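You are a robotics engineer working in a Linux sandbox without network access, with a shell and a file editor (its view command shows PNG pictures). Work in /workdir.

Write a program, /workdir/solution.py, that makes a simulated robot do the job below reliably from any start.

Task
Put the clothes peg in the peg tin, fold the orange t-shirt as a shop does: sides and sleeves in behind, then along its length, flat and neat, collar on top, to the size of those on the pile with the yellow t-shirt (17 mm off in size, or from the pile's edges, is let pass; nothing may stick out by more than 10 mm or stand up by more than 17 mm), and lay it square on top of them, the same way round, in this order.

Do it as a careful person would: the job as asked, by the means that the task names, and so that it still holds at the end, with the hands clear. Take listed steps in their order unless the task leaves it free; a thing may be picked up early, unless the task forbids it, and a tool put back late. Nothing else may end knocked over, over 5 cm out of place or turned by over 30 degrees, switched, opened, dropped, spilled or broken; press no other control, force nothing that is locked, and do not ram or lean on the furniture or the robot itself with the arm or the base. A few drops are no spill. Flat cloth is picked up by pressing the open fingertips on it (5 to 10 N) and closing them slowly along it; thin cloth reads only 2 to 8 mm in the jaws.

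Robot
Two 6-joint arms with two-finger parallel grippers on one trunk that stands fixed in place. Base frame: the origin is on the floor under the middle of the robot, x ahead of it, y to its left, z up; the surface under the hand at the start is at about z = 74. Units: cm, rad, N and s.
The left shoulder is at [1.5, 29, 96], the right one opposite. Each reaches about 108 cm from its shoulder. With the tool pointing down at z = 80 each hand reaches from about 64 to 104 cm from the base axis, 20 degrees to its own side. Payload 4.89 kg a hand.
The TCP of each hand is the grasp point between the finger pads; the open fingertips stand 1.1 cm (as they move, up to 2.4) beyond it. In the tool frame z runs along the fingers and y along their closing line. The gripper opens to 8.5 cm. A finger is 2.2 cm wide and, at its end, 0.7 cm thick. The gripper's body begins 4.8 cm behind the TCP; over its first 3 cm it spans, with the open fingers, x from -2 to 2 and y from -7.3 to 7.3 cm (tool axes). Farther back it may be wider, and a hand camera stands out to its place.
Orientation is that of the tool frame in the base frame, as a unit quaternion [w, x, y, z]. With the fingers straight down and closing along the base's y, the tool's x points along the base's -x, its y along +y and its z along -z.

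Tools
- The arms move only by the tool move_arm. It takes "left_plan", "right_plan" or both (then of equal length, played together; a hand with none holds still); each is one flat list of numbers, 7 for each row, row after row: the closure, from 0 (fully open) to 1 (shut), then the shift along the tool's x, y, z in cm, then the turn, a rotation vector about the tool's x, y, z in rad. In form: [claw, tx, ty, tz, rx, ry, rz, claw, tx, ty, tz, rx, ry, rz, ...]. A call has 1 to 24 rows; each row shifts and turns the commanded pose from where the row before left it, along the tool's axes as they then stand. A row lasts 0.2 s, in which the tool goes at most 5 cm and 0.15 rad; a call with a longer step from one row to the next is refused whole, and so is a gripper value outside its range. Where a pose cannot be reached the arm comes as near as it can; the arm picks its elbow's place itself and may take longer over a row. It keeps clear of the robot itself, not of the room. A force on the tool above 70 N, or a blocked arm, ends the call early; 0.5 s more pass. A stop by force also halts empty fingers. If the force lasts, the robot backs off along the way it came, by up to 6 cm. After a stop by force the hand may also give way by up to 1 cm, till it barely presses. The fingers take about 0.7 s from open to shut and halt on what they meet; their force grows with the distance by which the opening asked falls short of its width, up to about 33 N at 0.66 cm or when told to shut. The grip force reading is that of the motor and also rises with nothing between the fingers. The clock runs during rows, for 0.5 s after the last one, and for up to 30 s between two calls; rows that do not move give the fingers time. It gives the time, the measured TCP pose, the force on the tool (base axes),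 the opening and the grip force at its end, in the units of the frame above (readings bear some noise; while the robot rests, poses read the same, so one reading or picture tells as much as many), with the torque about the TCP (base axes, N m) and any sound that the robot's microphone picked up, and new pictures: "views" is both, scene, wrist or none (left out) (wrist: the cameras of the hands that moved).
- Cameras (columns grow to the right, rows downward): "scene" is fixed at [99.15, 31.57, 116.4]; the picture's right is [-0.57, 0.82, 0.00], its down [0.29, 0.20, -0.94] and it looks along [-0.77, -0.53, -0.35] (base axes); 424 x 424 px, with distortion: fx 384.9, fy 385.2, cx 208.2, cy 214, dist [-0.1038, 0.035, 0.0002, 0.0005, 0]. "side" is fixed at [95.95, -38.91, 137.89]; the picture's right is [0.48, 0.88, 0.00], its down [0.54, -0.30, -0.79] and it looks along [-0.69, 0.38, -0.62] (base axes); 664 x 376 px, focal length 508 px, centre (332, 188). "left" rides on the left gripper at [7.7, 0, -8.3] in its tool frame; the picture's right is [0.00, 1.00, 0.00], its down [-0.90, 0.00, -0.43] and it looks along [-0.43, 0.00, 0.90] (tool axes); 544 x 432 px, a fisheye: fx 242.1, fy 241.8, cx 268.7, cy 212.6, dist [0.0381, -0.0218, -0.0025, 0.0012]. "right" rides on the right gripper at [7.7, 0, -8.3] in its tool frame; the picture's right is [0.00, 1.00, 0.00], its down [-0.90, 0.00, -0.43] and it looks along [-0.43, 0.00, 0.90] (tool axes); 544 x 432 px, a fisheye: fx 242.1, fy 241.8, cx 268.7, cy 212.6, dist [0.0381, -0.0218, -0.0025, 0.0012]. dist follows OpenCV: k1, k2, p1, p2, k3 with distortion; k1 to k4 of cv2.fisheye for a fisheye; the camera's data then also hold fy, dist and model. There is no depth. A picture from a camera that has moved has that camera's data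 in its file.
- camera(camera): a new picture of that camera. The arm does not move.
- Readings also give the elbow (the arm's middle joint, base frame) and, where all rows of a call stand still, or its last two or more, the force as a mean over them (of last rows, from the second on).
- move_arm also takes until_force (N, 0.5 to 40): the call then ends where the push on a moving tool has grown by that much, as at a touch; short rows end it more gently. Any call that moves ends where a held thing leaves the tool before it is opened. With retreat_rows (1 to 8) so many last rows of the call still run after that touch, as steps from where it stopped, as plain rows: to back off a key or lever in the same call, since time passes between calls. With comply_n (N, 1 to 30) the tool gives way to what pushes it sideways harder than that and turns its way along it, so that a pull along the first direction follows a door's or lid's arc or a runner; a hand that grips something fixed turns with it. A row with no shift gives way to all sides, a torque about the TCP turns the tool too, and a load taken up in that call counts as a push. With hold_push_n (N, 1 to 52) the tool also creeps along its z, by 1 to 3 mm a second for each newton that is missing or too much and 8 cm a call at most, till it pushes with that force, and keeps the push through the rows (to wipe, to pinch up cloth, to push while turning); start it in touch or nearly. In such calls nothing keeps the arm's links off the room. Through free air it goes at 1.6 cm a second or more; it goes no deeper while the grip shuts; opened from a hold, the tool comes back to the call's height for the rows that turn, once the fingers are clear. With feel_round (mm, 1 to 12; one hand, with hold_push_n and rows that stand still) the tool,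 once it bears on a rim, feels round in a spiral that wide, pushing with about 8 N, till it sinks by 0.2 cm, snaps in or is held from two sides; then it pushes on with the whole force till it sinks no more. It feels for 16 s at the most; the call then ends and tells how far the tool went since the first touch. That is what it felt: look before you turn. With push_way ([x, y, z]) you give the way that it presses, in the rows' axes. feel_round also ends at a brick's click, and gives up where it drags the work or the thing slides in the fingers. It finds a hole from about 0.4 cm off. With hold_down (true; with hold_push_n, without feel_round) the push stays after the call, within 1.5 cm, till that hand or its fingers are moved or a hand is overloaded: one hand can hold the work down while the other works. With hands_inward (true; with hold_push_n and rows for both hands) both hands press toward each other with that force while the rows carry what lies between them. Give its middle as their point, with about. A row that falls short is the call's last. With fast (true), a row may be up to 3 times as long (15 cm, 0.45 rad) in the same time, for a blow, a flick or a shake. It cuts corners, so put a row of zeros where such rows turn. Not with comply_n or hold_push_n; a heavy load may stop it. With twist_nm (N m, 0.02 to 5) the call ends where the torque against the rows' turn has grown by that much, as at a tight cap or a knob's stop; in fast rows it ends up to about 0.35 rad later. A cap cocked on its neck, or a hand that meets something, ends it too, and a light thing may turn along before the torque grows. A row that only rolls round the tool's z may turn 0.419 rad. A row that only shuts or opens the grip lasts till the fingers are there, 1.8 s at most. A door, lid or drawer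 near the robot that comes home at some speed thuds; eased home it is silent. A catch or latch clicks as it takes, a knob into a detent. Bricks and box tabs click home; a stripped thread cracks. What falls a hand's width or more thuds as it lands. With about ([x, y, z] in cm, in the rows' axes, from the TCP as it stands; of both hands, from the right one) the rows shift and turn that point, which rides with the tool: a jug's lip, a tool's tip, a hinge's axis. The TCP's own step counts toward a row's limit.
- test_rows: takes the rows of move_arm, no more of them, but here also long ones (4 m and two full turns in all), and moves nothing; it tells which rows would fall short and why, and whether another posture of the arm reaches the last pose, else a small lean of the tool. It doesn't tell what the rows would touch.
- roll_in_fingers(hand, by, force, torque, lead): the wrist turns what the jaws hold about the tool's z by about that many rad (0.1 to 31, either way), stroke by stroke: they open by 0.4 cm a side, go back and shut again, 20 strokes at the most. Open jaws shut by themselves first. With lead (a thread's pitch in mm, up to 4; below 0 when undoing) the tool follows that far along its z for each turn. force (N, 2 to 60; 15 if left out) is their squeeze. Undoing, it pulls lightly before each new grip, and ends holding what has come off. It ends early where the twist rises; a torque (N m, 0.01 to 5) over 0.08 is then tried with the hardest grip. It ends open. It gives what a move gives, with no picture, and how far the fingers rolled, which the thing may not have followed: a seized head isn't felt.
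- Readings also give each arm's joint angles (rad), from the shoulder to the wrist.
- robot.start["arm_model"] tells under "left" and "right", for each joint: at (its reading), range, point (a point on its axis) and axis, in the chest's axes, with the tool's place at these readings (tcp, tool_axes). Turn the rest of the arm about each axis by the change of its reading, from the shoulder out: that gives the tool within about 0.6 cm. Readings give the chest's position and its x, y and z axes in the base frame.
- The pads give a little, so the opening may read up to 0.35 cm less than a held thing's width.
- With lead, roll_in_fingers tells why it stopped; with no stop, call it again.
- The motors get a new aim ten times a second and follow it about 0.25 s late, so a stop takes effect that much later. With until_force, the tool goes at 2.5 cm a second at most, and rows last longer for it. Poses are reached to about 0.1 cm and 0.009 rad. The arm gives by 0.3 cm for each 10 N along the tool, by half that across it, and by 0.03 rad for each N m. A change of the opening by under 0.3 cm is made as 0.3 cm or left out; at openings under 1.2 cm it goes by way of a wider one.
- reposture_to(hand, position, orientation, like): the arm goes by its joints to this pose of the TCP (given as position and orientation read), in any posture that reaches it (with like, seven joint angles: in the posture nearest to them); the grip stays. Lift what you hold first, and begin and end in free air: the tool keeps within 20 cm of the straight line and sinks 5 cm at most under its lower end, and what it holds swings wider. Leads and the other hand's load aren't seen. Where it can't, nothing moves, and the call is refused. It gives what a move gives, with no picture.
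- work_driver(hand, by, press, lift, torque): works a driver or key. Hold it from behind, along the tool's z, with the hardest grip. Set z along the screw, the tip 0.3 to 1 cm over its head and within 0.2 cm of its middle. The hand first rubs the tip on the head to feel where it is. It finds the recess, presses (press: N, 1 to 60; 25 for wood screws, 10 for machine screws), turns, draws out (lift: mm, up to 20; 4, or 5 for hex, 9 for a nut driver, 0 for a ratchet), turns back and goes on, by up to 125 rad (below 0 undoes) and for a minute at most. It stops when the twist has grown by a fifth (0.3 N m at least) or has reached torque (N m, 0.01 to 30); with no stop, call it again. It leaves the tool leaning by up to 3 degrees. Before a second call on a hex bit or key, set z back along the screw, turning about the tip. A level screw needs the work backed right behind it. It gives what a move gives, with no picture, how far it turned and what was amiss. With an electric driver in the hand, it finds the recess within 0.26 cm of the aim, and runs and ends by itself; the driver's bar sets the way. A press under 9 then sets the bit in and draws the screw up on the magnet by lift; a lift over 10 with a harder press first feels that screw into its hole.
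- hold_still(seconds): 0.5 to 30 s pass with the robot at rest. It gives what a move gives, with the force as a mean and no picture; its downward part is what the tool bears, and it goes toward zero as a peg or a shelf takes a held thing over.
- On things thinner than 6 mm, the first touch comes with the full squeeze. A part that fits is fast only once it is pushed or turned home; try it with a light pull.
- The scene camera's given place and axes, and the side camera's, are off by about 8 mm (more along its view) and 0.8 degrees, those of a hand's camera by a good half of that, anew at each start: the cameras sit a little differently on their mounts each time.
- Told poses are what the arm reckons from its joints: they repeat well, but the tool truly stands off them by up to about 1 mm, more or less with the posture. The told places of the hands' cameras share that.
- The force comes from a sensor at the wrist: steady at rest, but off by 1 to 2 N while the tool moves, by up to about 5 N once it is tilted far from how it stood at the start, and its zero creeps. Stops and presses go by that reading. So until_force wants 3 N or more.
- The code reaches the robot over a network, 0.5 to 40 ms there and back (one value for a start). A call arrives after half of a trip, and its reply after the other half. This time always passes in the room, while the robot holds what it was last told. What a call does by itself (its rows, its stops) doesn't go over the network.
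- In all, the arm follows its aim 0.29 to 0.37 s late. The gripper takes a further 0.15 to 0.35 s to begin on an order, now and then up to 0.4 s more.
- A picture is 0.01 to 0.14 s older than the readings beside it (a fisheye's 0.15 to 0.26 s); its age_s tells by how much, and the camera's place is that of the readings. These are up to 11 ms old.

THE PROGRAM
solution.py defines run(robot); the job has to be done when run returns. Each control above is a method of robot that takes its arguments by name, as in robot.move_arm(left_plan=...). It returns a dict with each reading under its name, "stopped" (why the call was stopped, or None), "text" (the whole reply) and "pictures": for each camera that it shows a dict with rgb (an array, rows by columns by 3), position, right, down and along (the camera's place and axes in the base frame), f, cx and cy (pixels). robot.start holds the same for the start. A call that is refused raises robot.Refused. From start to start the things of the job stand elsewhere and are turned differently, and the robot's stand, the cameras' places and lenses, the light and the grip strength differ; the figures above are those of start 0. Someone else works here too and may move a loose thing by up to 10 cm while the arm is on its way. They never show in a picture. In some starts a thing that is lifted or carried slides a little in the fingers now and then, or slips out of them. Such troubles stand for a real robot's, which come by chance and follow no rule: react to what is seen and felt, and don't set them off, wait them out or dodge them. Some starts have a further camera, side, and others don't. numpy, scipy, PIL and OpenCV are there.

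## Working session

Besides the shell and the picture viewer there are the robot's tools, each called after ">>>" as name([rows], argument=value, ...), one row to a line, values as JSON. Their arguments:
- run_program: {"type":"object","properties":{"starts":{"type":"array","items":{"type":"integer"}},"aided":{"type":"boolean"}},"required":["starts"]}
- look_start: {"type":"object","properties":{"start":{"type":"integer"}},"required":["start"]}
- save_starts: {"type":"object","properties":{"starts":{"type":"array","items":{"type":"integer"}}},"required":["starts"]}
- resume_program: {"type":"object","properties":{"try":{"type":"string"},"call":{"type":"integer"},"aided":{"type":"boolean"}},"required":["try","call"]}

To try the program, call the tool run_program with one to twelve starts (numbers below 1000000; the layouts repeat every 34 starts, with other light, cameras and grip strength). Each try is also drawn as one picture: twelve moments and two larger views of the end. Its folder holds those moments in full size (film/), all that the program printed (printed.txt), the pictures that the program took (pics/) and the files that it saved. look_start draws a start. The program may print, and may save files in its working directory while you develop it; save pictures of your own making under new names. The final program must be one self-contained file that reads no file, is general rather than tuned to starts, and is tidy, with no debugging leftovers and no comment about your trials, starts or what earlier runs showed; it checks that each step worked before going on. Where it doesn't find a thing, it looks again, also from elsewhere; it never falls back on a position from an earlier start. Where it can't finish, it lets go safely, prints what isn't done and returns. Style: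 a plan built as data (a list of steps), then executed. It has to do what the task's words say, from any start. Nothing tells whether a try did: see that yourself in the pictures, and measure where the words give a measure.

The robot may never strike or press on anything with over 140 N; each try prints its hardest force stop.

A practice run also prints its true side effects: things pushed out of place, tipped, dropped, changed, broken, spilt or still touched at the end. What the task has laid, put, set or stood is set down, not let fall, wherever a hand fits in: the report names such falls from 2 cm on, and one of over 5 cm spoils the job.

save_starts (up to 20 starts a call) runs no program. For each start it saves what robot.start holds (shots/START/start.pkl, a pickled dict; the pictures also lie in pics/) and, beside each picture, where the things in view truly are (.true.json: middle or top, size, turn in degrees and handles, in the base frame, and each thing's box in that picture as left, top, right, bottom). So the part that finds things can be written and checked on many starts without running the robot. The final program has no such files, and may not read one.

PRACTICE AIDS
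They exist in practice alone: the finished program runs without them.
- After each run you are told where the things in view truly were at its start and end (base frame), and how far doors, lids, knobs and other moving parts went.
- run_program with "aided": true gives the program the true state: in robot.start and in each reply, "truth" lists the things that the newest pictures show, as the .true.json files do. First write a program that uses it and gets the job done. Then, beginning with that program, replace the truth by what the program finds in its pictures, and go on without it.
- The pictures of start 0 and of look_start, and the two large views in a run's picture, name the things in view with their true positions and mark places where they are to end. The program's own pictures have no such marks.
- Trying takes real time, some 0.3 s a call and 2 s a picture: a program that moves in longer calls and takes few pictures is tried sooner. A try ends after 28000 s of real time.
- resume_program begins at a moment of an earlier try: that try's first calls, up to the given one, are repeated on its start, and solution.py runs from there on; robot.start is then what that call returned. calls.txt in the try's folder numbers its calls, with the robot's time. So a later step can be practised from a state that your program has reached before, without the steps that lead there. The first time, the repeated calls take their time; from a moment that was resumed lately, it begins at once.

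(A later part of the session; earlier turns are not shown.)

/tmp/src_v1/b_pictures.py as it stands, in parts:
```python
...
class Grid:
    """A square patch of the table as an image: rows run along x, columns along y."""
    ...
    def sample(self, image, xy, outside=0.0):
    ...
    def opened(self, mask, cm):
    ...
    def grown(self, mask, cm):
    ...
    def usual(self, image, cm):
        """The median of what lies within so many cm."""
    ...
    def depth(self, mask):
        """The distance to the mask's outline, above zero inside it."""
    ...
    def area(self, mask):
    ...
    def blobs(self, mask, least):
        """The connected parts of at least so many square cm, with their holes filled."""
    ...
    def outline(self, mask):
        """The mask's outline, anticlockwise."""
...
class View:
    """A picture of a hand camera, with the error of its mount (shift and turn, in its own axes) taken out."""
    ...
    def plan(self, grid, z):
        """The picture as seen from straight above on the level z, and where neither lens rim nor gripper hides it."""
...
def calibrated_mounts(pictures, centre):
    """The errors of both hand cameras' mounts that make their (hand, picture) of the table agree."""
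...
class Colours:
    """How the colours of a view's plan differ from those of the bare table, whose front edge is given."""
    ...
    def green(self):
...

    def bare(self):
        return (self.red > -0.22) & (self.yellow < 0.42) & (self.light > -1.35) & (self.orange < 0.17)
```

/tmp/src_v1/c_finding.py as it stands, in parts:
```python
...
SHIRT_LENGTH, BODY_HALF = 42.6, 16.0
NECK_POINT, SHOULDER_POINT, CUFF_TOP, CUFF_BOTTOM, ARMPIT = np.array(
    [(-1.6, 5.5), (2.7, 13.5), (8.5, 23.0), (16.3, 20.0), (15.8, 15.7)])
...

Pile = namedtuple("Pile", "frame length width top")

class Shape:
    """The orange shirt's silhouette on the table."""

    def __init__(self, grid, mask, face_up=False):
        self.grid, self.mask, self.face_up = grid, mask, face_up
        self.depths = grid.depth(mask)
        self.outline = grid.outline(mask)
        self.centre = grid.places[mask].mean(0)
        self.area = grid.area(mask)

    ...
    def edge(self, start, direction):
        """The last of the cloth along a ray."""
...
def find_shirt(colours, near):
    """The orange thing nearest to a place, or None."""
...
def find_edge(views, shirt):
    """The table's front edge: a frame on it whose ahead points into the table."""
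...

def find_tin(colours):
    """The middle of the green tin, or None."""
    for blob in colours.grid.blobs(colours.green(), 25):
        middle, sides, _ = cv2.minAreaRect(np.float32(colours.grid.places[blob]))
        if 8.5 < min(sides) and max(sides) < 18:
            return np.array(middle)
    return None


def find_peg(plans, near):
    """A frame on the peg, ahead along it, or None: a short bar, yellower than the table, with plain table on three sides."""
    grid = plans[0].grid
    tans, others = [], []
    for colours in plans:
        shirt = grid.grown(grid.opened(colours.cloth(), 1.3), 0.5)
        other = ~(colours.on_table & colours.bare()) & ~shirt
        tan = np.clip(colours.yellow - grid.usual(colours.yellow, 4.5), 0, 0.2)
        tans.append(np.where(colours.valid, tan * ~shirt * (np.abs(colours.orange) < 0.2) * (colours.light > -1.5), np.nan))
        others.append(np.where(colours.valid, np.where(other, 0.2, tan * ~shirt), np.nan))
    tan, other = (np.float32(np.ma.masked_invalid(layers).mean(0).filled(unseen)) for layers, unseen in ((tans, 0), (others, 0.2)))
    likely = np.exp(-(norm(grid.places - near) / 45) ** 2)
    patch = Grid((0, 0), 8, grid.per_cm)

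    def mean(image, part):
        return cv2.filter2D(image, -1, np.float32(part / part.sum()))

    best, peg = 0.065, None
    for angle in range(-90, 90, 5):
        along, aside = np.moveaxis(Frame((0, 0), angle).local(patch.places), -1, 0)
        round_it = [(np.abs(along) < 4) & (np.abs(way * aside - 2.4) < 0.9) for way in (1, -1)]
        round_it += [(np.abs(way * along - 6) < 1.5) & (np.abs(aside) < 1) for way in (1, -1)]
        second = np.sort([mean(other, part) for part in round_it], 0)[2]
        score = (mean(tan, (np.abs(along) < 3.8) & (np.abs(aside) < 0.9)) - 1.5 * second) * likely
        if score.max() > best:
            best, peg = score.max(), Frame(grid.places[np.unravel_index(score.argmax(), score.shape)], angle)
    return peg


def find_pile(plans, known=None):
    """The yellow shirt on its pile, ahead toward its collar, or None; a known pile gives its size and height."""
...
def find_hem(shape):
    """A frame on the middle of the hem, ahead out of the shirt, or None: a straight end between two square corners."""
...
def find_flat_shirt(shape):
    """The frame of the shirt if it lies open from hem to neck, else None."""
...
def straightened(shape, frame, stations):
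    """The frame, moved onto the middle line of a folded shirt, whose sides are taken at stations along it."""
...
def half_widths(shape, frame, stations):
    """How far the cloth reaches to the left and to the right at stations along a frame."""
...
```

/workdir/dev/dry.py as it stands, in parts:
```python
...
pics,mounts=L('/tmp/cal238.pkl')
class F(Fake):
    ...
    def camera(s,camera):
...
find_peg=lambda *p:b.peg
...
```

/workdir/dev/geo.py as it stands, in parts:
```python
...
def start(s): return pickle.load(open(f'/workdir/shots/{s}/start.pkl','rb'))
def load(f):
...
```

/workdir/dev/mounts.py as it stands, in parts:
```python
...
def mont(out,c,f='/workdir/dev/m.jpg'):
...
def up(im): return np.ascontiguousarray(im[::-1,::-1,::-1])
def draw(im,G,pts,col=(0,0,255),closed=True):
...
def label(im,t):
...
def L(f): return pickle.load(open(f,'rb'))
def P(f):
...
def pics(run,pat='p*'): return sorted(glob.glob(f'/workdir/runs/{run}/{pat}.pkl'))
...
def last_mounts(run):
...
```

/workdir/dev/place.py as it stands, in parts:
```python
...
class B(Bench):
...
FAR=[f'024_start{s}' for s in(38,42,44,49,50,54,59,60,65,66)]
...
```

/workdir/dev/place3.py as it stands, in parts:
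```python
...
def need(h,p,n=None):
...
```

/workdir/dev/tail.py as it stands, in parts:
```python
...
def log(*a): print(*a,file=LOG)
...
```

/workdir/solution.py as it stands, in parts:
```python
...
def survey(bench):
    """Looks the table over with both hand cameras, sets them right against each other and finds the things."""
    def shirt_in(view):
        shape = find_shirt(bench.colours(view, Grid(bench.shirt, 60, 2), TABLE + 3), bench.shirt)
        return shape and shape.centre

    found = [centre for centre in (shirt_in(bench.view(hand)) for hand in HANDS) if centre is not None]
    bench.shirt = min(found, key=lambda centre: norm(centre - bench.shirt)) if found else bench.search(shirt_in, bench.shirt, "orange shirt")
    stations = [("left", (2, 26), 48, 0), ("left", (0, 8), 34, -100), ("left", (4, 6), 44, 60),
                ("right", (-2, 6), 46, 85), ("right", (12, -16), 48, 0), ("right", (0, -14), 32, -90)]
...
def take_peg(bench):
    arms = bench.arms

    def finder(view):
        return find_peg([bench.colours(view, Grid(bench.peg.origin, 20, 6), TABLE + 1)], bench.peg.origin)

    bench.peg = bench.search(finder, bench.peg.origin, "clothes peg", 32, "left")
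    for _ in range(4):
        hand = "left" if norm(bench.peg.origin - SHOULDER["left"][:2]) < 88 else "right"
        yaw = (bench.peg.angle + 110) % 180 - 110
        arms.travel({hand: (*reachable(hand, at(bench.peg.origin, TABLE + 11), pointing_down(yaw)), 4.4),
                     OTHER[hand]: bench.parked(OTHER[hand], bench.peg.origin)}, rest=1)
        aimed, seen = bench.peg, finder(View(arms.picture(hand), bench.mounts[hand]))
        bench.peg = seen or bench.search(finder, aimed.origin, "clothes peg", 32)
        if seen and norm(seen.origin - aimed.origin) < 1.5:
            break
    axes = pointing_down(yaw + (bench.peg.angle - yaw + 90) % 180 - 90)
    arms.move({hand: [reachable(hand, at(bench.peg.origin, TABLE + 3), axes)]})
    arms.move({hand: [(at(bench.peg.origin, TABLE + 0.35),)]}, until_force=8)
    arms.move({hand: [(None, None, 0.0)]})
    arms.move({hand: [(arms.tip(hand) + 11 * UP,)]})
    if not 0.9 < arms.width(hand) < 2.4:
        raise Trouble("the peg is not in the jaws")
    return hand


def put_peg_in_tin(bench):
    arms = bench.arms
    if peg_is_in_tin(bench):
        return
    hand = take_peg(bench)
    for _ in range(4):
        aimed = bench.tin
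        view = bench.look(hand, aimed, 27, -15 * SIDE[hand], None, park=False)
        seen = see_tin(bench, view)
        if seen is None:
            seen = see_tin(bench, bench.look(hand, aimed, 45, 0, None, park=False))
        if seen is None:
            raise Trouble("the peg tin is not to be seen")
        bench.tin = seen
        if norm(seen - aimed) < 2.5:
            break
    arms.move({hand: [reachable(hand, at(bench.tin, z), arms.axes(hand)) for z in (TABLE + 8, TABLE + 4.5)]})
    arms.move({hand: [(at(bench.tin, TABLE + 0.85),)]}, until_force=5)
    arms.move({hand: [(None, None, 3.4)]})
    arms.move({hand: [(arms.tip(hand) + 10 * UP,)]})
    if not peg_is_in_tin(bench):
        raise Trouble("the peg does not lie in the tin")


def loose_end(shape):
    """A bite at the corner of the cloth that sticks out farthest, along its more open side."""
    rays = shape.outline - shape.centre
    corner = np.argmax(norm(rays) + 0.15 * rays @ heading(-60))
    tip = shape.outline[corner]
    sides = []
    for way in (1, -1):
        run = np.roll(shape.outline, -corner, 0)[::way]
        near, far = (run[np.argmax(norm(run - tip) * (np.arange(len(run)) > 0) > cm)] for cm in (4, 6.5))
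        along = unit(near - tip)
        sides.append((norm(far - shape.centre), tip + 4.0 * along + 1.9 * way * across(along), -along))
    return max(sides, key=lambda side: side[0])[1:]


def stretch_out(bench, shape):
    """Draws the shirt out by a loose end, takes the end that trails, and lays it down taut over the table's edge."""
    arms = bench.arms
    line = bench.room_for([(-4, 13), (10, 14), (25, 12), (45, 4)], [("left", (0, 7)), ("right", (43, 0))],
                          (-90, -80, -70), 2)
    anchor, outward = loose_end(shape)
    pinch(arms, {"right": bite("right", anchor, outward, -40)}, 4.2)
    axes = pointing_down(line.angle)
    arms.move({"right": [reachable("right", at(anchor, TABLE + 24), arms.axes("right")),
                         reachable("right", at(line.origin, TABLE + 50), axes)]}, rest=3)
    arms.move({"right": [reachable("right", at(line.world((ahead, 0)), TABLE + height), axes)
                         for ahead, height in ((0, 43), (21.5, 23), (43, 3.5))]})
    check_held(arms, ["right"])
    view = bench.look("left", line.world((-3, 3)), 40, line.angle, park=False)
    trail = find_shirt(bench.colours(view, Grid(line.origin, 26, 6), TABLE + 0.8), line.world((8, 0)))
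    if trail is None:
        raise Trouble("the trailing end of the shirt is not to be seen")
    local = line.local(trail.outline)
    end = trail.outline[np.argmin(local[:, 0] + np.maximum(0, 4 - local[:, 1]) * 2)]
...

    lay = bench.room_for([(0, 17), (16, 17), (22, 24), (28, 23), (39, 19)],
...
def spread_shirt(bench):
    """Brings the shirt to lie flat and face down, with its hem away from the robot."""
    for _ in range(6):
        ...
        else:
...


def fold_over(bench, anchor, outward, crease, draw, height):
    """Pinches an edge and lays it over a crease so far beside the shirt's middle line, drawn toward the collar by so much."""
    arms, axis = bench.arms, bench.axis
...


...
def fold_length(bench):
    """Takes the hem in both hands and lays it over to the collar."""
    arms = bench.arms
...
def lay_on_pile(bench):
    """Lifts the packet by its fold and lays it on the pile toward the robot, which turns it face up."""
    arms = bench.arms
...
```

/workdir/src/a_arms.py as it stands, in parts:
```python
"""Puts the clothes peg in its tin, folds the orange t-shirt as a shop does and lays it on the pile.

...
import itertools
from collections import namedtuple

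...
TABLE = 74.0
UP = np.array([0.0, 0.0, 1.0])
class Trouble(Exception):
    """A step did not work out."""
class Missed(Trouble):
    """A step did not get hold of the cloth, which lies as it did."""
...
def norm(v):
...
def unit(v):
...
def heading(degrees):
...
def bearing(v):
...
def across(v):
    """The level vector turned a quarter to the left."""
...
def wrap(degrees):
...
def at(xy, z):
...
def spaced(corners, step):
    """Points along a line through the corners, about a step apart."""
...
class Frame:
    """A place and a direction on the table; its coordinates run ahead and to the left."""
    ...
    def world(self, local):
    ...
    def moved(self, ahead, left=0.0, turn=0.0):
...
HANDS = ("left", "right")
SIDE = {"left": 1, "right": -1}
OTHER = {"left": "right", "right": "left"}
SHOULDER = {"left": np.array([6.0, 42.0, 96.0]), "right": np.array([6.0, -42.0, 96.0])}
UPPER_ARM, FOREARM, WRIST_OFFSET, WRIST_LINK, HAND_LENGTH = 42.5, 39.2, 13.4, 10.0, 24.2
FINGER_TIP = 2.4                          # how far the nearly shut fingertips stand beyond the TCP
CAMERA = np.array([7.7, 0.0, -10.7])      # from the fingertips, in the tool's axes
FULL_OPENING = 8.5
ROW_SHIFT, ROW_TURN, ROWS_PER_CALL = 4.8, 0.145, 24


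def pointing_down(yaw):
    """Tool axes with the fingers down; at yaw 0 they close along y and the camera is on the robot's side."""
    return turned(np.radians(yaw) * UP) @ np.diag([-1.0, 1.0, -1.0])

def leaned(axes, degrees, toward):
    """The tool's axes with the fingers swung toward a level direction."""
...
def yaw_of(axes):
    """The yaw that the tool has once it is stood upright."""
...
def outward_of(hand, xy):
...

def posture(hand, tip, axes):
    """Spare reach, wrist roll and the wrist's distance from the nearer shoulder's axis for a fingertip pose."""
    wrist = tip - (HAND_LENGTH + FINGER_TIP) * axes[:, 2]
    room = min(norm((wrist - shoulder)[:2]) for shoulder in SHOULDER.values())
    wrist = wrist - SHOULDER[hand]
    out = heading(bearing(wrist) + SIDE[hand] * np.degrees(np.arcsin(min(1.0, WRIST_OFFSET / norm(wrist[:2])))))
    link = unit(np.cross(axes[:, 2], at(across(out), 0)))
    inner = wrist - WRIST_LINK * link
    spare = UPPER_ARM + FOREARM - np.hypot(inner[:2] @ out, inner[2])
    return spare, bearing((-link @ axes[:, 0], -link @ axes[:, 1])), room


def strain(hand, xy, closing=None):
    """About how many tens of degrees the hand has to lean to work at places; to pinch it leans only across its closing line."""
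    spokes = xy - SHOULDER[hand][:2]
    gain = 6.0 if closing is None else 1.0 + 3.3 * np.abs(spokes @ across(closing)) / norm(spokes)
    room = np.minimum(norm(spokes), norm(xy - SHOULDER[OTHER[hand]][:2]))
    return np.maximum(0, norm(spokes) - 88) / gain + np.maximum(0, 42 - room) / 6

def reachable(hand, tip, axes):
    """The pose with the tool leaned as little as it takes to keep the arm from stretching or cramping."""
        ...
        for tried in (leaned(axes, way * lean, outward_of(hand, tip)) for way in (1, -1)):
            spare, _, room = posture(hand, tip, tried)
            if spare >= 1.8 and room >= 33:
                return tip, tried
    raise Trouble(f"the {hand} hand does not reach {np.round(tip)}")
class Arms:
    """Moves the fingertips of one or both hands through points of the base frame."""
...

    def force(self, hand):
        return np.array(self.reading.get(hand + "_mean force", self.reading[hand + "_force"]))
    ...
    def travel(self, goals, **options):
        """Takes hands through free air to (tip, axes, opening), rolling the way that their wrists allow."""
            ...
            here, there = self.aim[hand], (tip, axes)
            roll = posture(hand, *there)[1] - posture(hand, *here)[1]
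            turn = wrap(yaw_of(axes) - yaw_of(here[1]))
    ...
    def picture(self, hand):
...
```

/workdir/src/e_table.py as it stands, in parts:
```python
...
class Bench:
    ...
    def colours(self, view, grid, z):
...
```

```bash
cd /workdir; cat > dev/coll.py <<'E'
exec(open('/workdir/dev/mounts.py').read());import re
D=L('/workdir/runs/036_start0/probe.pk')
def seg(p,q,r,s):
    t=np.linspace(0,1,25)[:,None];a=p+t*(q-p);b=r+t*(s-r);return norm(a[:,None]-b[None]).min()
def pts(h,tip,ax):
    w=tip-(HAND_LENGTH+FINGER_TIP)*ax[:,2];v=w-SHOULDER[h];out=heading(bearing(v)+SIDE[h]*np.degrees(np.arcsin(WRIST_OFFSET/norm(v[:2]))))
    link=unit(np.cross(ax[:,2],at(across(out),0)));i=w-WRIST_LINK*link
    return dict(tip=tip,fl=tip-17*ax[:,2],w=w,i=i,j=i+SIDE[h]*WRIST_OFFSET*at(across(out),0))
n=0
for st,t in D:
    rows=[int(x) for x in re.findall(r'short: row (\d+)',t)];k=min(rows)-2 if rows else None
    s=[pts(h,*st[h][k if k is not None else -1][:2]) for h in HANDS];l,r=s
    d=lambda a,b:seg(l[a[0]],l[a[1]],r[b[0]],r[b[1]])
    H,W,Lk,O=('tip','fl'),('fl','w'),('w','i'),('i','j')
    v=[norm(l['tip']-r['tip']),d(H,H),d(W,W),min(d(W,Lk),d(Lk,W)),d(Lk,Lk),min(d(O,W),d(W,O),d(O,Lk),d(Lk,O))]
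    if k is not None: print('HIT',k,np.round(v,1),l['tip'].round())
    else: n+=1;globals().setdefault('ok',[]).append(v)
print(n,np.min(ok,0),np.percentile(ok,5,axis=0))
E
python3 dev/coll.py
```

```text
HIT 19 [5.3 5.2 8.7 7.4 7.6 7.9] [ 76. -10.  85.]
HIT 16 [ 9.2  8.1  7.5  7.5  7.6 12.2] [52. 11. 85.]
HIT 20 [4.  4.  9.1 7.7 7.7 7.8] [ 68. -37.  85.]
HIT 17 [7.9 7.9 9.3 7.8 7.8 8.6] [ 54. -26.  75.]
HIT 18 [ 6.6  6.6  7.4  7.8  7.8 12.3] [73. -6. 75.]
HIT 11 [15.7 10.7  8.6  6.9  6.9  8.5] [ 38. -30.  75.]
HIT 14 [11.8  9.9  8.9  7.4  7.4  8.9] [ 51. -11.  85.]
HIT 11 [15.7 10.9  8.2  8.2  8.2 15.3] [41. 19. 85.]
HIT 17 [ 7.9  7.8  7.7  7.7  7.7 12.4] [61. 17. 75.]
HIT 18 [ 6.6  6.6  7.3  7.6  7.6 11.1] [ 44. -37.  75.]
HIT 20 [4.  4.  7.3 7.4 7.4 8.8] [ 55. -14.  75.]
HIT 12 [14.4 10.3  8.   8.   8.  13.9] [ 52. -10.  75.]
HIT 19 [ 5.3  5.3  6.9  8.8  8.8 12.5] [77. 23. 75.]
HIT 15 [10.5 10.   9.9  7.6  7.6  8.4] [ 54. -37.  75.]
HIT 14 [11.8 11.7 12.8  8.2  8.2  8.2] [ 67. -12.  99.]
HIT 19 [ 5.3  5.3  7.2  8.2  8.3 13.8] [48. 19. 75.]
HIT 12 [14.4 11.2  9.5  7.7  7.9  8.8] [ 28. -20.  75.]
HIT 20 [ 4.   4.   6.9  8.4  8.5 13.1] [ 50. -38.  85.]
HIT 15 [10.5  9.   8.2  8.2  8.2 11.4] [80.  5. 75.]
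HIT 20 [ 4.   4.   6.7  8.2  8.3 13.7] [41.  5. 75.]
HIT 15 [10.5  8.7  7.8  7.8  7.8 12.4] [72. 16. 99.]
HIT 20 [ 4.   4.   6.8  7.9  7.9 10.7] [55. 24. 85.]
HIT 14 [11.8  7.8  7.7  8.1  8.1 11.3] [86. 11. 75.]
HIT 19 [ 5.3  5.3  6.9  7.8  7.8 12.6] [61. 15. 75.]
HIT 15 [10.5  8.8  7.9  7.9  7.9 12.9] [49. 12. 75.]
HIT 19 [ 5.3  5.3  7.1  8.   8.  11.1] [ 59. -31.  75.]
HIT 9 [18.3 11.9  8.2  8.1  8.1 11.5] [ 56. -18.  75.]
HIT 19 [ 5.3  5.2  7.5  8.7  8.9 14.1] [73. 12. 85.]
392 [4.   0.03 0.04 0.21 0.09 4.18] [4.   2.99 2.59 2.49 2.52 7.88]
```

```bash
cd /workdir; python3 - <<'E'
import pickle,re,collections
D=pickle.load(open('/workdir/runs/036_start0/probe.pk','rb'))
for k,v in collections.Counter(re.sub(r'[\d.]+(, \d+)*','N',t) for _,t in D).most_common(9): print(v,k[:330].replace('\n',' || '))
print([t for _,t in D if 'another' not in t and 'every' not in t][:2])
E
```

```text
392 every row is in reach
15 left hand would fall short: row N (row N: the arm would meet the other arm; short by N cm and N rad; another posture of the arm reaches the last pose)
8 left hand would fall short: row N (row N: the arm would meet the other arm; short by N cm and N rad; another posture of the arm reaches the last pose) || right hand would fall short: row N (row N: the arm would meet the other arm; short by N cm and N rad; another posture of the arm reaches the last pose)
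2 right hand would fall short: row N (row N: the arm would meet the other arm; short by N cm and N rad; another posture of the arm reaches the last pose)
1 left hand would fall short: row N (row N: the arm would meet the other arm; short by N cm and N rad; no clear posture reaches the last pose from here; it does with the tool turned by [N, -N, -N] rad about the base axes)
1 left hand would fall short: row N (row N: the arm would meet the other arm; short by N cm and N rad; no clear posture reaches the last pose from here; it does with the tool turned by [-N, -NN] rad about the base axes)
1 left hand would fall short: row N (row N: the arm would meet the other arm; short by N cm and N rad; no clear posture reaches the last pose from here; it does with the tool turned by [N, -N, -N] rad about the base axes) || right hand would fall short: row N (row N: the arm would meet the other arm; short by N cm and N rad; another 
['left hand would fall short: row 19 (row 19: the arm would meet the other arm; short by 0.4 cm and 0.0 rad; no clear posture reaches the last pose from here; it does with the tool turned by [0.14, -0.227, -0.017] rad about the base axes)', 'left hand would fall short: row 22 (row 22: the arm would meet the other arm; short by 0.6 cm and 0.0 rad; no clear posture reaches the last pose from here; it does with the tool turned by [-0.087, -0.244, 0.052] rad about the base axes)']
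```

```bash
cd /workdir; cat >> dev/coll.py <<'E'
ok=np.array(ok);print(np.histogram(ok[:,4],[0,2,4,6,7,8,9,10,12,15,40]))
hit=[bool(re.findall(r'short: row',t)) for _,t in D];print(np.flatnonzero(hit))
for nm,sel in(('hit',np.array(hit)),('no',~np.array(hit))):
    X=[]
    for (st,t),s in zip(D,sel):
        if s:
            l,r=[pts(h,*st[h][-1][:2]) for h in HANDS];X.append([seg(l['w'],l['i'],r['w'],r['i']),norm(l['i']-r['i']),norm(l['w']-r['w']),norm(l['j']-r['j'])])
    print(nm,np.percentile(X,[0,10,50,90,100],axis=0).T)
E
python3 dev/coll.py | grep -v HIT
```

```text
392 [4.   0.03 0.04 0.21 0.09 4.18] [4.   2.99 2.59 2.49 2.52 7.88]
(array([ 20,   6,  17,   9,  11,   8,  23,  44,  66, 188]), array([ 0,  2,  4,  6,  7,  8,  9, 10, 12, 15, 40]))
[  1  31  93  98 156 157 161 203 207 210 216 217 228 234 240 241 242 255 291 299 313 326 345 346 370 395 410 416]
hit [[ 0.11  0.91  5.16  8.   20.73]
 [ 4.89  8.1  11.82 15.39 30.06]
 [ 1.11  1.74  6.37  9.42 25.02]
 [27.75 30.91 36.59 39.62 47.42]]
no [[ 0.09  5.61 14.67 23.7  33.86]
 [ 5.47 13.43 21.44 30.52 42.35]
 [ 0.57  6.33 15.82 25.61 39.39]
 [29.84 37.04 45.3  53.49 59.26]]
```

```bash
cd /workdir; python3 - <<'E'
import pickle
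s=pickle.load(open('shots/0/start.pkl','rb'))
for h in('left','right'):
    m=s['arm_model'][h];print([j['range'] for j in m['joints']] if 'joints' in m else m)
E
cat dev/crop.py | head -8; python3 - <<'E'
exec(open('/workdir/dev/mounts.py').read())
p=P(pics('035_start109','p05*')[0]);q=load('/workdir/start0/pics/000_side.png')
mont([cv2.resize(p['rgb'][:,:,::-1],(640,640),interpolation=cv2.INTER_CUBIC)],1)
E
```

```text
{'at': [0.33179, 0.1775, 0.0, 1.51442, 1.69245, 1.5701, 0.33336], 'range': [[-2.96706, 2.96706], [-1.65806, 1.95477], [0.0, 0.0], [0.03491, 2.86234], [-1.15192, 4.76475], [-2.96706, 2.96706], [-3.05433, 3.05433]], 'point': [[6.0, 42.0, 0.0], [1.5, 28.95, 0.0], [1.5, 28.95, 0.0], [12.87, 38.89, 41.83], [49.66, 26.22, 37.09], [45.52, 14.21, 37.09], [54.98, 10.94, 27.1]], 'axis': [[0.0, 0.0, -1.0], [0.3258, 0.9455, 0.0], [0.0, 0.0, 0.0], [0.3258, 0.9455, 0.0], [-0.3258, -0.9455, 0.0], [0.9455, -0.3258, 0.0005], [-0.0002, 0.0008, 1.0]], 'slides': [False, False, False, False, False, False, False], 'tcp': [54.98, 10.93, 12.89], 'tool_axes': [[-1.0, -0.0015, -0.0002], [-0.0015, 1.0, -0.0008], [0.0002, -0.0008, -1.0]]}
{'at': [-0.18326, -0.04206, 0.0, 1.89368, 1.85267, 1.57237, -0.18396], 'range': [[-2.96706, 2.96706], [-1.65806, 1.95477], [0.0, 0.0], [0.03491, 2.86234], [-1.15192, 4.76475], [-2.96706, 2.96706], [-3.05433, 3.05433]], 'point': [[6.0, -42.0, 0.0], [8.51, -28.43, 0.0], [8.51, -28.43, 0.0], [4.37, -40.99, 42.46], [41.41, -47.85, 31.6], [43.72, -35.36, 31.6], [53.56, -37.2, 21.61]], 'axis': [[0.0, 0.0, 1.0], [0.1822, 0.9833, 0.0], [0.0, 0.0, 0.0], [0.1822, 0.9833, 0.0], [-0.1822, -0.9833, 0.0], [-0.9833, 0.1822, -0.001], [0.0007, -0.0016, -1.0]], 'slides': [False, False, False, False, False, False, False], 'tcp': [53.57, -37.22, 7.4], 'tool_axes': [[-1.0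, -0.0008, -0.0007], [-0.0008, 1.0, -0.0016], [0.0007, -0.0016, -1.0]]}
# crop.py RUN COLS : fixed-camera pictures cropped round the shirt, hand pictures as plans
exec(open('/workdir/dev/mounts.py').read())
def crop(f,c=None,r=30,n=300):
    p=P(f);T=p['truth']['orange t-shirt'];c=np.array(T['centre']) if c is None else c;name=f.split('/')[-2][9:]+' '+f.split('/')[-1][:-4]
    if f[-5]!='s': return label(up(View(p,p['mount']).plan(Grid(c,r,(n-.5)/2/r),TABLE+.5)[0]),name)
    uv=project(p,c);k=p['f']*r/norm(c-p['position']);M=np.float32([[2*k/n,0,uv[0]-k],[0,2*k/n,uv[1]-k]])
    return label(cv2.warpAffine(p['rgb'][:,:,::-1],M,(n,n),flags=cv2.WARP_INVERSE_MAP|cv2.INTER_CUBIC),name)
if __name__=='__main__':
```

View /workdir/dev/m.jpg

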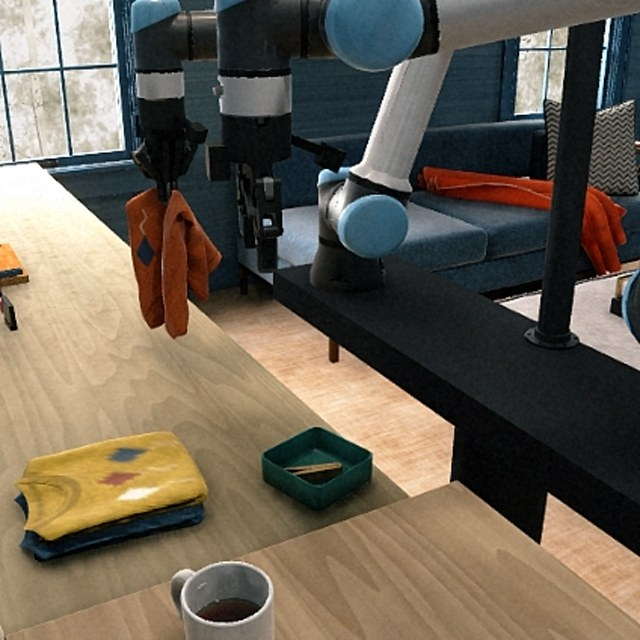

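```bash
cd /workdir; cat > dev/free.py <<'E'
exec(open('/workdir/dev/place.py').read().split("if __name__")[0])
def odd(c):
    g=c.grid;t=np.stack([c.red,c.yellow,c.light],-1)
    d=np.stack([np.abs(t[...,k]-g.usual(t[...,k],5)) for k in range(3)],-1)/(.1,.13,.45)
    return (d.max(-1)>1)|~c.bare()
out=[]
for run in FAR+['025_start103','025_start104','025_start107','025_start109','025_start111','025_start113','030_start114','030_start115','030_start137','030_start142','030_start148','030_start149','030_start171','030_start176']:
    b=B(run);M=last_mounts(run);A=b.area;S=np.zeros((A.size,)*2);T=S.copy()
    for f in pics(run,'p0[3-8]*'):
        p=P(f);v=View(p,M[f[-5]]);c=b.colours(v,A,TABLE)
        seen=~A.grown(~c.valid,1)&c.on_table&(norm(A.places-v.position[:2])<1.25*(v.position[2]-TABLE))
        sh=find_shirt(c,b.shirt);t=odd(c)
        if sh is not None: t&=~A.grown(sh.mask,3)
        S+=seen;T+=seen&t
    free=(S>0)&~A.opened(T>.45*S,.3)
    im=np.uint8(free[...,None]*np.ones(3)*200);tv=p['truth'].get('miniature television')
    if tv: draw(im,A,Frame(tv['centre'][:2],tv['yaw']).world([(-4.5,-1),(4.5,-1),(4.5,1),(-4.5,1)]),(255,0,0))
    out.append(label(up(im)[40:200,:260].copy(),run[9:]))
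mont(out,6)
E
python3 dev/free.py
```

```text
(no output)
```

View /workdir/dev/m.jpg

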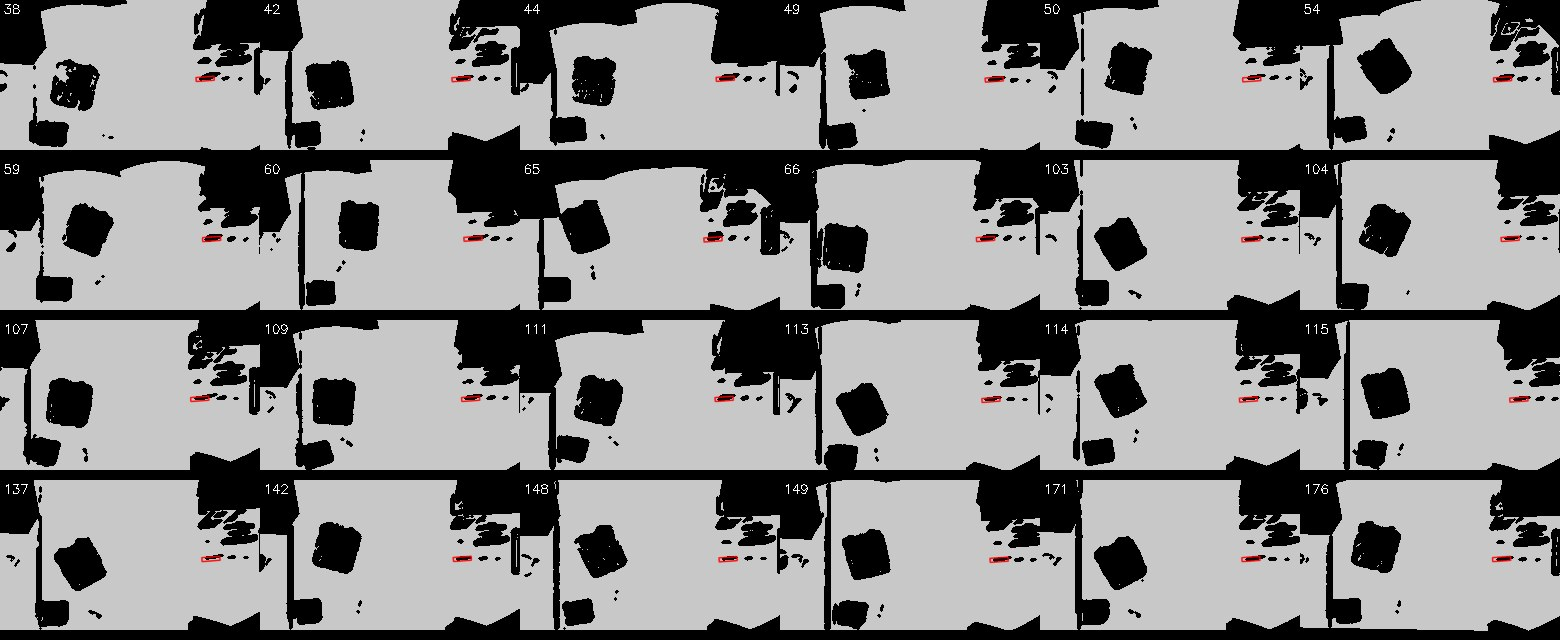

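```bash
cd /workdir; python3 - <<'E'
def sub(f,a,b):
    t=open(f).read();assert a in t,(f,a);open(f,'w').write(t.replace(a,b,1))
def between(f,a,b,new):
    t=open(f).read();i=t.index(a);j=t.index(b,i) if b else len(t);open(f,'w').write(t[:i]+new+t[j:])
A='src/a_arms.py'
sub(A,'''ROW_SHIFT, ROW_TURN, ROWS_PER_CALL = 4.8, 0.145, 24
''','''ROW_SHIFT, ROW_TURN, ROWS_PER_CALL = 4.8, 0.145, 24
BALL_RADII = np.array([1.5, 3.0, 4.0, 4.0, 4.0, 4.2, 4.2, 4.2, 1.8])

# Spare reach, wrist roll, the wrist's distance from the nearer shoulder's axis, and balls that cover hand, wrist and camera.
Posture = namedtuple("Posture", "spare roll room balls")
''')
between(A,'def posture(','def strain(','''def posture(hand, tip, axes):
    wrist = tip - (HAND_LENGTH + FINGER_TIP) * axes[:, 2]
    spoke = wrist - SHOULDER[hand]
    out = heading(bearing(spoke) + SIDE[hand] * np.degrees(np.arcsin(min(1.0, WRIST_OFFSET / norm(spoke[:2])))))
    link = unit(np.cross(axes[:, 2], at(across(out), 0)))
    inner = spoke - WRIST_LINK * link
    balls = np.vstack([tip - np.outer((3, 8, 12, 17, 22), axes[:, 2]), wrist - np.outer((0, 0.5, 1), WRIST_LINK * link),
                       tip + axes @ CAMERA])
    return Posture(UPPER_ARM + FOREARM - np.hypot(inner[:2] @ out, inner[2]), bearing((-link @ axes[:, 0], -link @ axes[:, 1])),
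                   min(norm((wrist - shoulder)[:2]) for shoulder in SHOULDER.values()), balls)


def gap(first, second):
    """The clear distance between two hands, given by their balls."""
    return (norm(first[..., :, None, :] - second[..., None, :, :]) - BALL_RADII[:, None] - BALL_RADII).min((-1, -2))


''')
sub(A,'''            spare, _, room = posture(hand, tip, tried)
            if spare >= 1.8 and room >= 33:
                return tip, tried''','''            arm = posture(hand, tip, tried)
            if arm.spare >= 1.8 and arm.room >= 33:
                return tip + UP * norm(tried[:2, 2]), tried''')
sub(A,'''            roll = posture(hand, *there)[1] - posture(hand, *here)[1]''','''            roll = posture(hand, *there).roll - posture(hand, *here).roll''')
sub(A,'''    def force(self, hand):''','''    def holds(self, hand):
        return self.opening[hand] == 0 and self.width(hand) >= HELD

    def force(self, hand):''')
sub(A,'''FULL_OPENING = 8.5
''','''FULL_OPENING = 8.5
HELD = 0.1                                # the least opening that tells of something in the jaws
''')
B='src/b_pictures.py'
between(B,'    def bare(self):',None,'''    def bare(self):
        return (self.red > -0.22) & (self.yellow < 0.42) & (self.light > -1.35) & (self.orange < 0.17)

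    def plain(self):
        """What has the table's colour and does not stand out from its surroundings."""
        layers = ((self.red, 0.1), (self.yellow, 0.13), (self.light, 0.45))
        return np.all([np.abs(layer - self.grid.usual(layer, 5)) < most for layer, most in layers], 0) & self.bare()


def height_map(views, grid, levels):
    """For each place, the level at which two views of the cloth's weave agree best."""
    def blurred(image, cm):
        return cv2.GaussianBlur(image, (0, 0), cm * grid.per_cm)

    def weave(view, z):
        grey = np.log(view.plan(grid, z)[0].astype(np.float32).mean(2) + 8)
        detail = blurred(grey, 0.08) - blurred(grey, 0.5)
        return detail / np.sqrt(blurred(detail ** 2, 0.5) + 1e-5)

    return levels[np.argmax([blurred(weave(views[0], z) * weave(views[1], z), 0.9) for z in levels], 0)]
''')
C='src/c_finding.py'
between(C,'def find_tin(','def find_peg(','''def find_tin(colours):
    """A frame on the middle of the green tin, along one of its sides, or None."""
    for blob in colours.grid.blobs(colours.green(), 25):
        middle, sides, angle = cv2.minAreaRect(np.float32(colours.grid.places[blob]))
        if 8.5 < min(sides) and max(sides) < 18:
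            return Frame(middle, angle)
    return None


''')
E
cat > src/d_handling.py <<'E'


# ---------------------------------------------------------------- handling cloth

# One fingertip stands on the cloth at the anchor; the other comes from outward of it and sweeps the cloth's end up to it.
# Of the two ways round that the hand can do so, the one nearer to yaw is preferred.
Bite = namedtuple("Bite", "anchor outward yaw")


def ways_to_bite(hand, bite):
    """Efforts, tool axes and balls of the poses in reach whose fingertips are level and close about along outward."""
    ways = []
    for swerve, flip, lean in itertools.product(range(-40, 41, 8), (90, -90), range(-40, 41, 4)):
        yaw = bearing(bite.outward) + flip + swerve
        axes = leaned(pointing_down(yaw), lean, heading(yaw))
        arm = posture(hand, at(bite.anchor + 1.5 * bite.outward, TABLE + 3.5), axes)
        if arm.spare >= 1.6 and abs(arm.roll) < 155 and arm.room > 31:
            ways.append((lean ** 2 / 20 + swerve ** 2 / 10 + 0.1 * abs(wrap(yaw - swerve - bite.yaw)), axes, arm.balls))
    if not ways:
        raise Trouble(f"the {hand} hand cannot pinch at {np.round(bite.anchor)}")
    return [np.array(column) for column in zip(*sorted(ways, key=lambda way: way[0])[:200])]


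def easiest_axes(bites):
    """For each hand, the tool axes for its bite; two hands keep clear of each other."""
    efforts, axes, balls = zip(*(ways_to_bite(hand, bite) for hand, bite in bites.items()))
    chosen = [0]
    if len(bites) == 2:
        both = np.where(gap(balls[0][:, None], balls[1]) > 1.8, efforts[0][:, None] + efforts[1], np.inf)
        if np.isinf(both.min()):
            raise Trouble("the hands are in each other's way")
        chosen = np.unravel_index(both.argmin(), both.shape)
    return {hand: ways[index] for hand, ways, index in zip(bites, axes, chosen)}


def sweep_up(arms, bites, axes, opening, thickness, push):
    """Presses the open fingertips on the cloth and closes them along it."""
    spots, sweeps = {}, {}
    for hand, bite in bites.items():
        closing, pointing = axes[hand][:2, 1], axes[hand][:2, 2]
        sweeps[hand] = closing * np.sign(closing @ bite.outward)
        spots[hand] = at(bite.anchor + sweeps[hand] * opening / 2 + unit(pointing) * min(0.8, 3 * norm(pointing)),
                         TABLE + thickness + 1.1 * norm(pointing))
    arms.travel({hand: (*reachable(hand, spots[hand] + 7 * UP, axes[hand]), opening) for hand in bites})
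    arms.move({hand: [(spots[hand] + 3.5 * UP, axes[hand])] for hand in bites}, rest=1)
    unloaded = {hand: arms.force(hand)[2] for hand in bites}
    arms.move({hand: [(spots[hand] - 0.1 * UP,)] for hand in bites}, step=0.5, until_force=6)
    for _ in range(16):
        felt = {hand: arms.force(hand)[2] - unloaded[hand] for hand in bites}
        if all(abs(force - push) < 1.8 for force in felt.values()):
            break
        arms.move({hand: [(arms.tip(hand) + UP * (-0.25 if force < 1 else min((force - push) / 28, 0.5)),)]
                   for hand, force in felt.items()}, rest=1)
    rise = 0.02 * opening + 0.006 * opening ** 2   # the fingertips reach farther as they close
    widths = [*np.linspace(opening, 1.3, max(2, round(opening / 0.8)))[1:], 0.0]
    arms.move({hand: [(arms.tip(hand) + (1 - width / opening) * at(-sweeps[hand] * (opening - 0.3) / 2, rise), None, width)
                      for width in widths] for hand in bites}, rest=3)


def pinch(arms, bites, opening, thickness=0.2):
    """Takes the cloth; a hand that closes on nothing tries once more, wider and firmer."""
    axes = easiest_axes(bites)
    sweep_up(arms, bites, axes, opening, thickness, 4.5)
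    again = {hand: bite._replace(anchor=bite.anchor - 0.5 * bite.outward) for hand, bite in bites.items() if not arms.holds(hand)}
    if again:
        let_go(arms, dict.fromkeys(again, (0, 0)))
        sweep_up(arms, again, axes, opening + 1.2, thickness, 6.5)
    if not all(map(arms.holds, bites)):
        let_go(arms, {hand: 1.5 * bite.outward for hand, bite in bites.items()})
        raise Missed("the fingers did not get the cloth")


def check_held(arms, hands):
    for hand in hands:
        if not arms.holds(hand):
            raise Trouble(f"the cloth has slipped from the {hand} hand")


def let_go(arms, brushes, opening=2.6, rise=0.0):
    """Opens the fingers and takes them away, first by a level brush that lays the pinched end of the cloth down."""
    starts = {hand: arms.tip(hand) + UP * abs(arms.axes(hand)[2, 1]) * opening / 2 for hand in brushes}
    arms.move({hand: [(starts[hand], None, opening)] for hand in brushes})
    arms.move({hand: [reachable(hand, starts[hand] + at(brush, z - norm(arms.axes(hand)[:2, 2])), arms.axes(hand))
                      for z in (rise, 7)] for hand, brush in brushes.items()}, step=3)


class Span:
    """Both hands as they hold the cloth: the two ends of a level bar, which is moved by a frame on its middle."""

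    def __init__(self, arms):
        left, right = (arms.tip(hand)[:2] for hand in HANDS)
        self.arms, self.z = arms, arms.tip("left")[2]
        self.frame = Frame((left + right) / 2, bearing(left - right) - 90)
        self.half = norm(left - right) / 2
        self.yaws = {hand: yaw_of(arms.axes(hand)) - self.frame.angle for hand in HANDS}

    def poses(self, frame, z):
        """The poses of the left and the right hand, whose fingers point inward as far as their wrists need."""
        for inward in range(0, 37, 3):
            poses = [reachable(hand, at(frame.world((0, SIDE[hand] * self.half)), z),
                               leaned(pointing_down(self.yaws[hand] + frame.angle), inward, -SIDE[hand] * frame.left))
                     for hand in HANDS]
            if gap(*(posture(hand, *pose).balls for hand, pose in zip(HANDS, poses))) > 2.2:
                return poses
        raise Trouble("the hands are in each other's way")

    def move(self, stations, **options):
        """Goes through a list of (frame, height), turning by small steps."""
        path = []
        for frame, z in stations:
            turn = wrap(frame.angle - self.frame.angle)
            for share in np.linspace(0, 1, int(abs(turn) / 15) + 2)[1:]:
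                between = Frame(self.frame.origin + share * (frame.origin - self.frame.origin), self.frame.angle + share * turn)
                path.append(self.poses(between, self.z + share * (z - self.z)))
            self.frame, self.z = frame, z
        self.arms.move(dict(zip(HANDS, zip(*path))), **options)
        check_held(self.arms, HANDS)

    def tauten(self, most, pull=1.2):
        """Takes the hands apart till the cloth between them pulls, or to a half spacing of most."""
        def tension():
            self.move([(self.frame, self.z)], rest=2)
            return (self.arms.force("right") - self.arms.force("left"))[:2] @ self.frame.left / 2

        slack = tension()
        while self.half < most:
            self.half += 0.3
            if tension() - slack > pull:
                break
E
cat > src/e_table.py <<'E'


# ---------------------------------------------------------------- the work table

AHEAD, ASIDE = (1, 0), (0, 1)

# One of the hands has to get to the point, and to pinch there along closing unless that is None.
Task = namedtuple("Task", "hands point closing")


def both_hands(ahead, aside, closing=None):
    return [Task([hand], (ahead, SIDE[hand] * aside), closing) for hand in HANDS]


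class Bench:
    """The arms with their cameras, and what they have found out about the table."""

    def __init__(self, robot):
        self.arms = Arms(robot)
        self.mounts = {hand: np.zeros(6) for hand in HANDS}
        self.shirt = np.mean([self.arms.tip(hand)[:2] for hand in HANDS], 0)   # where it was last seen or laid
        self.edge = Frame(self.shirt - (22, 0), 0)
        self.peg = self.tin = self.pile = None
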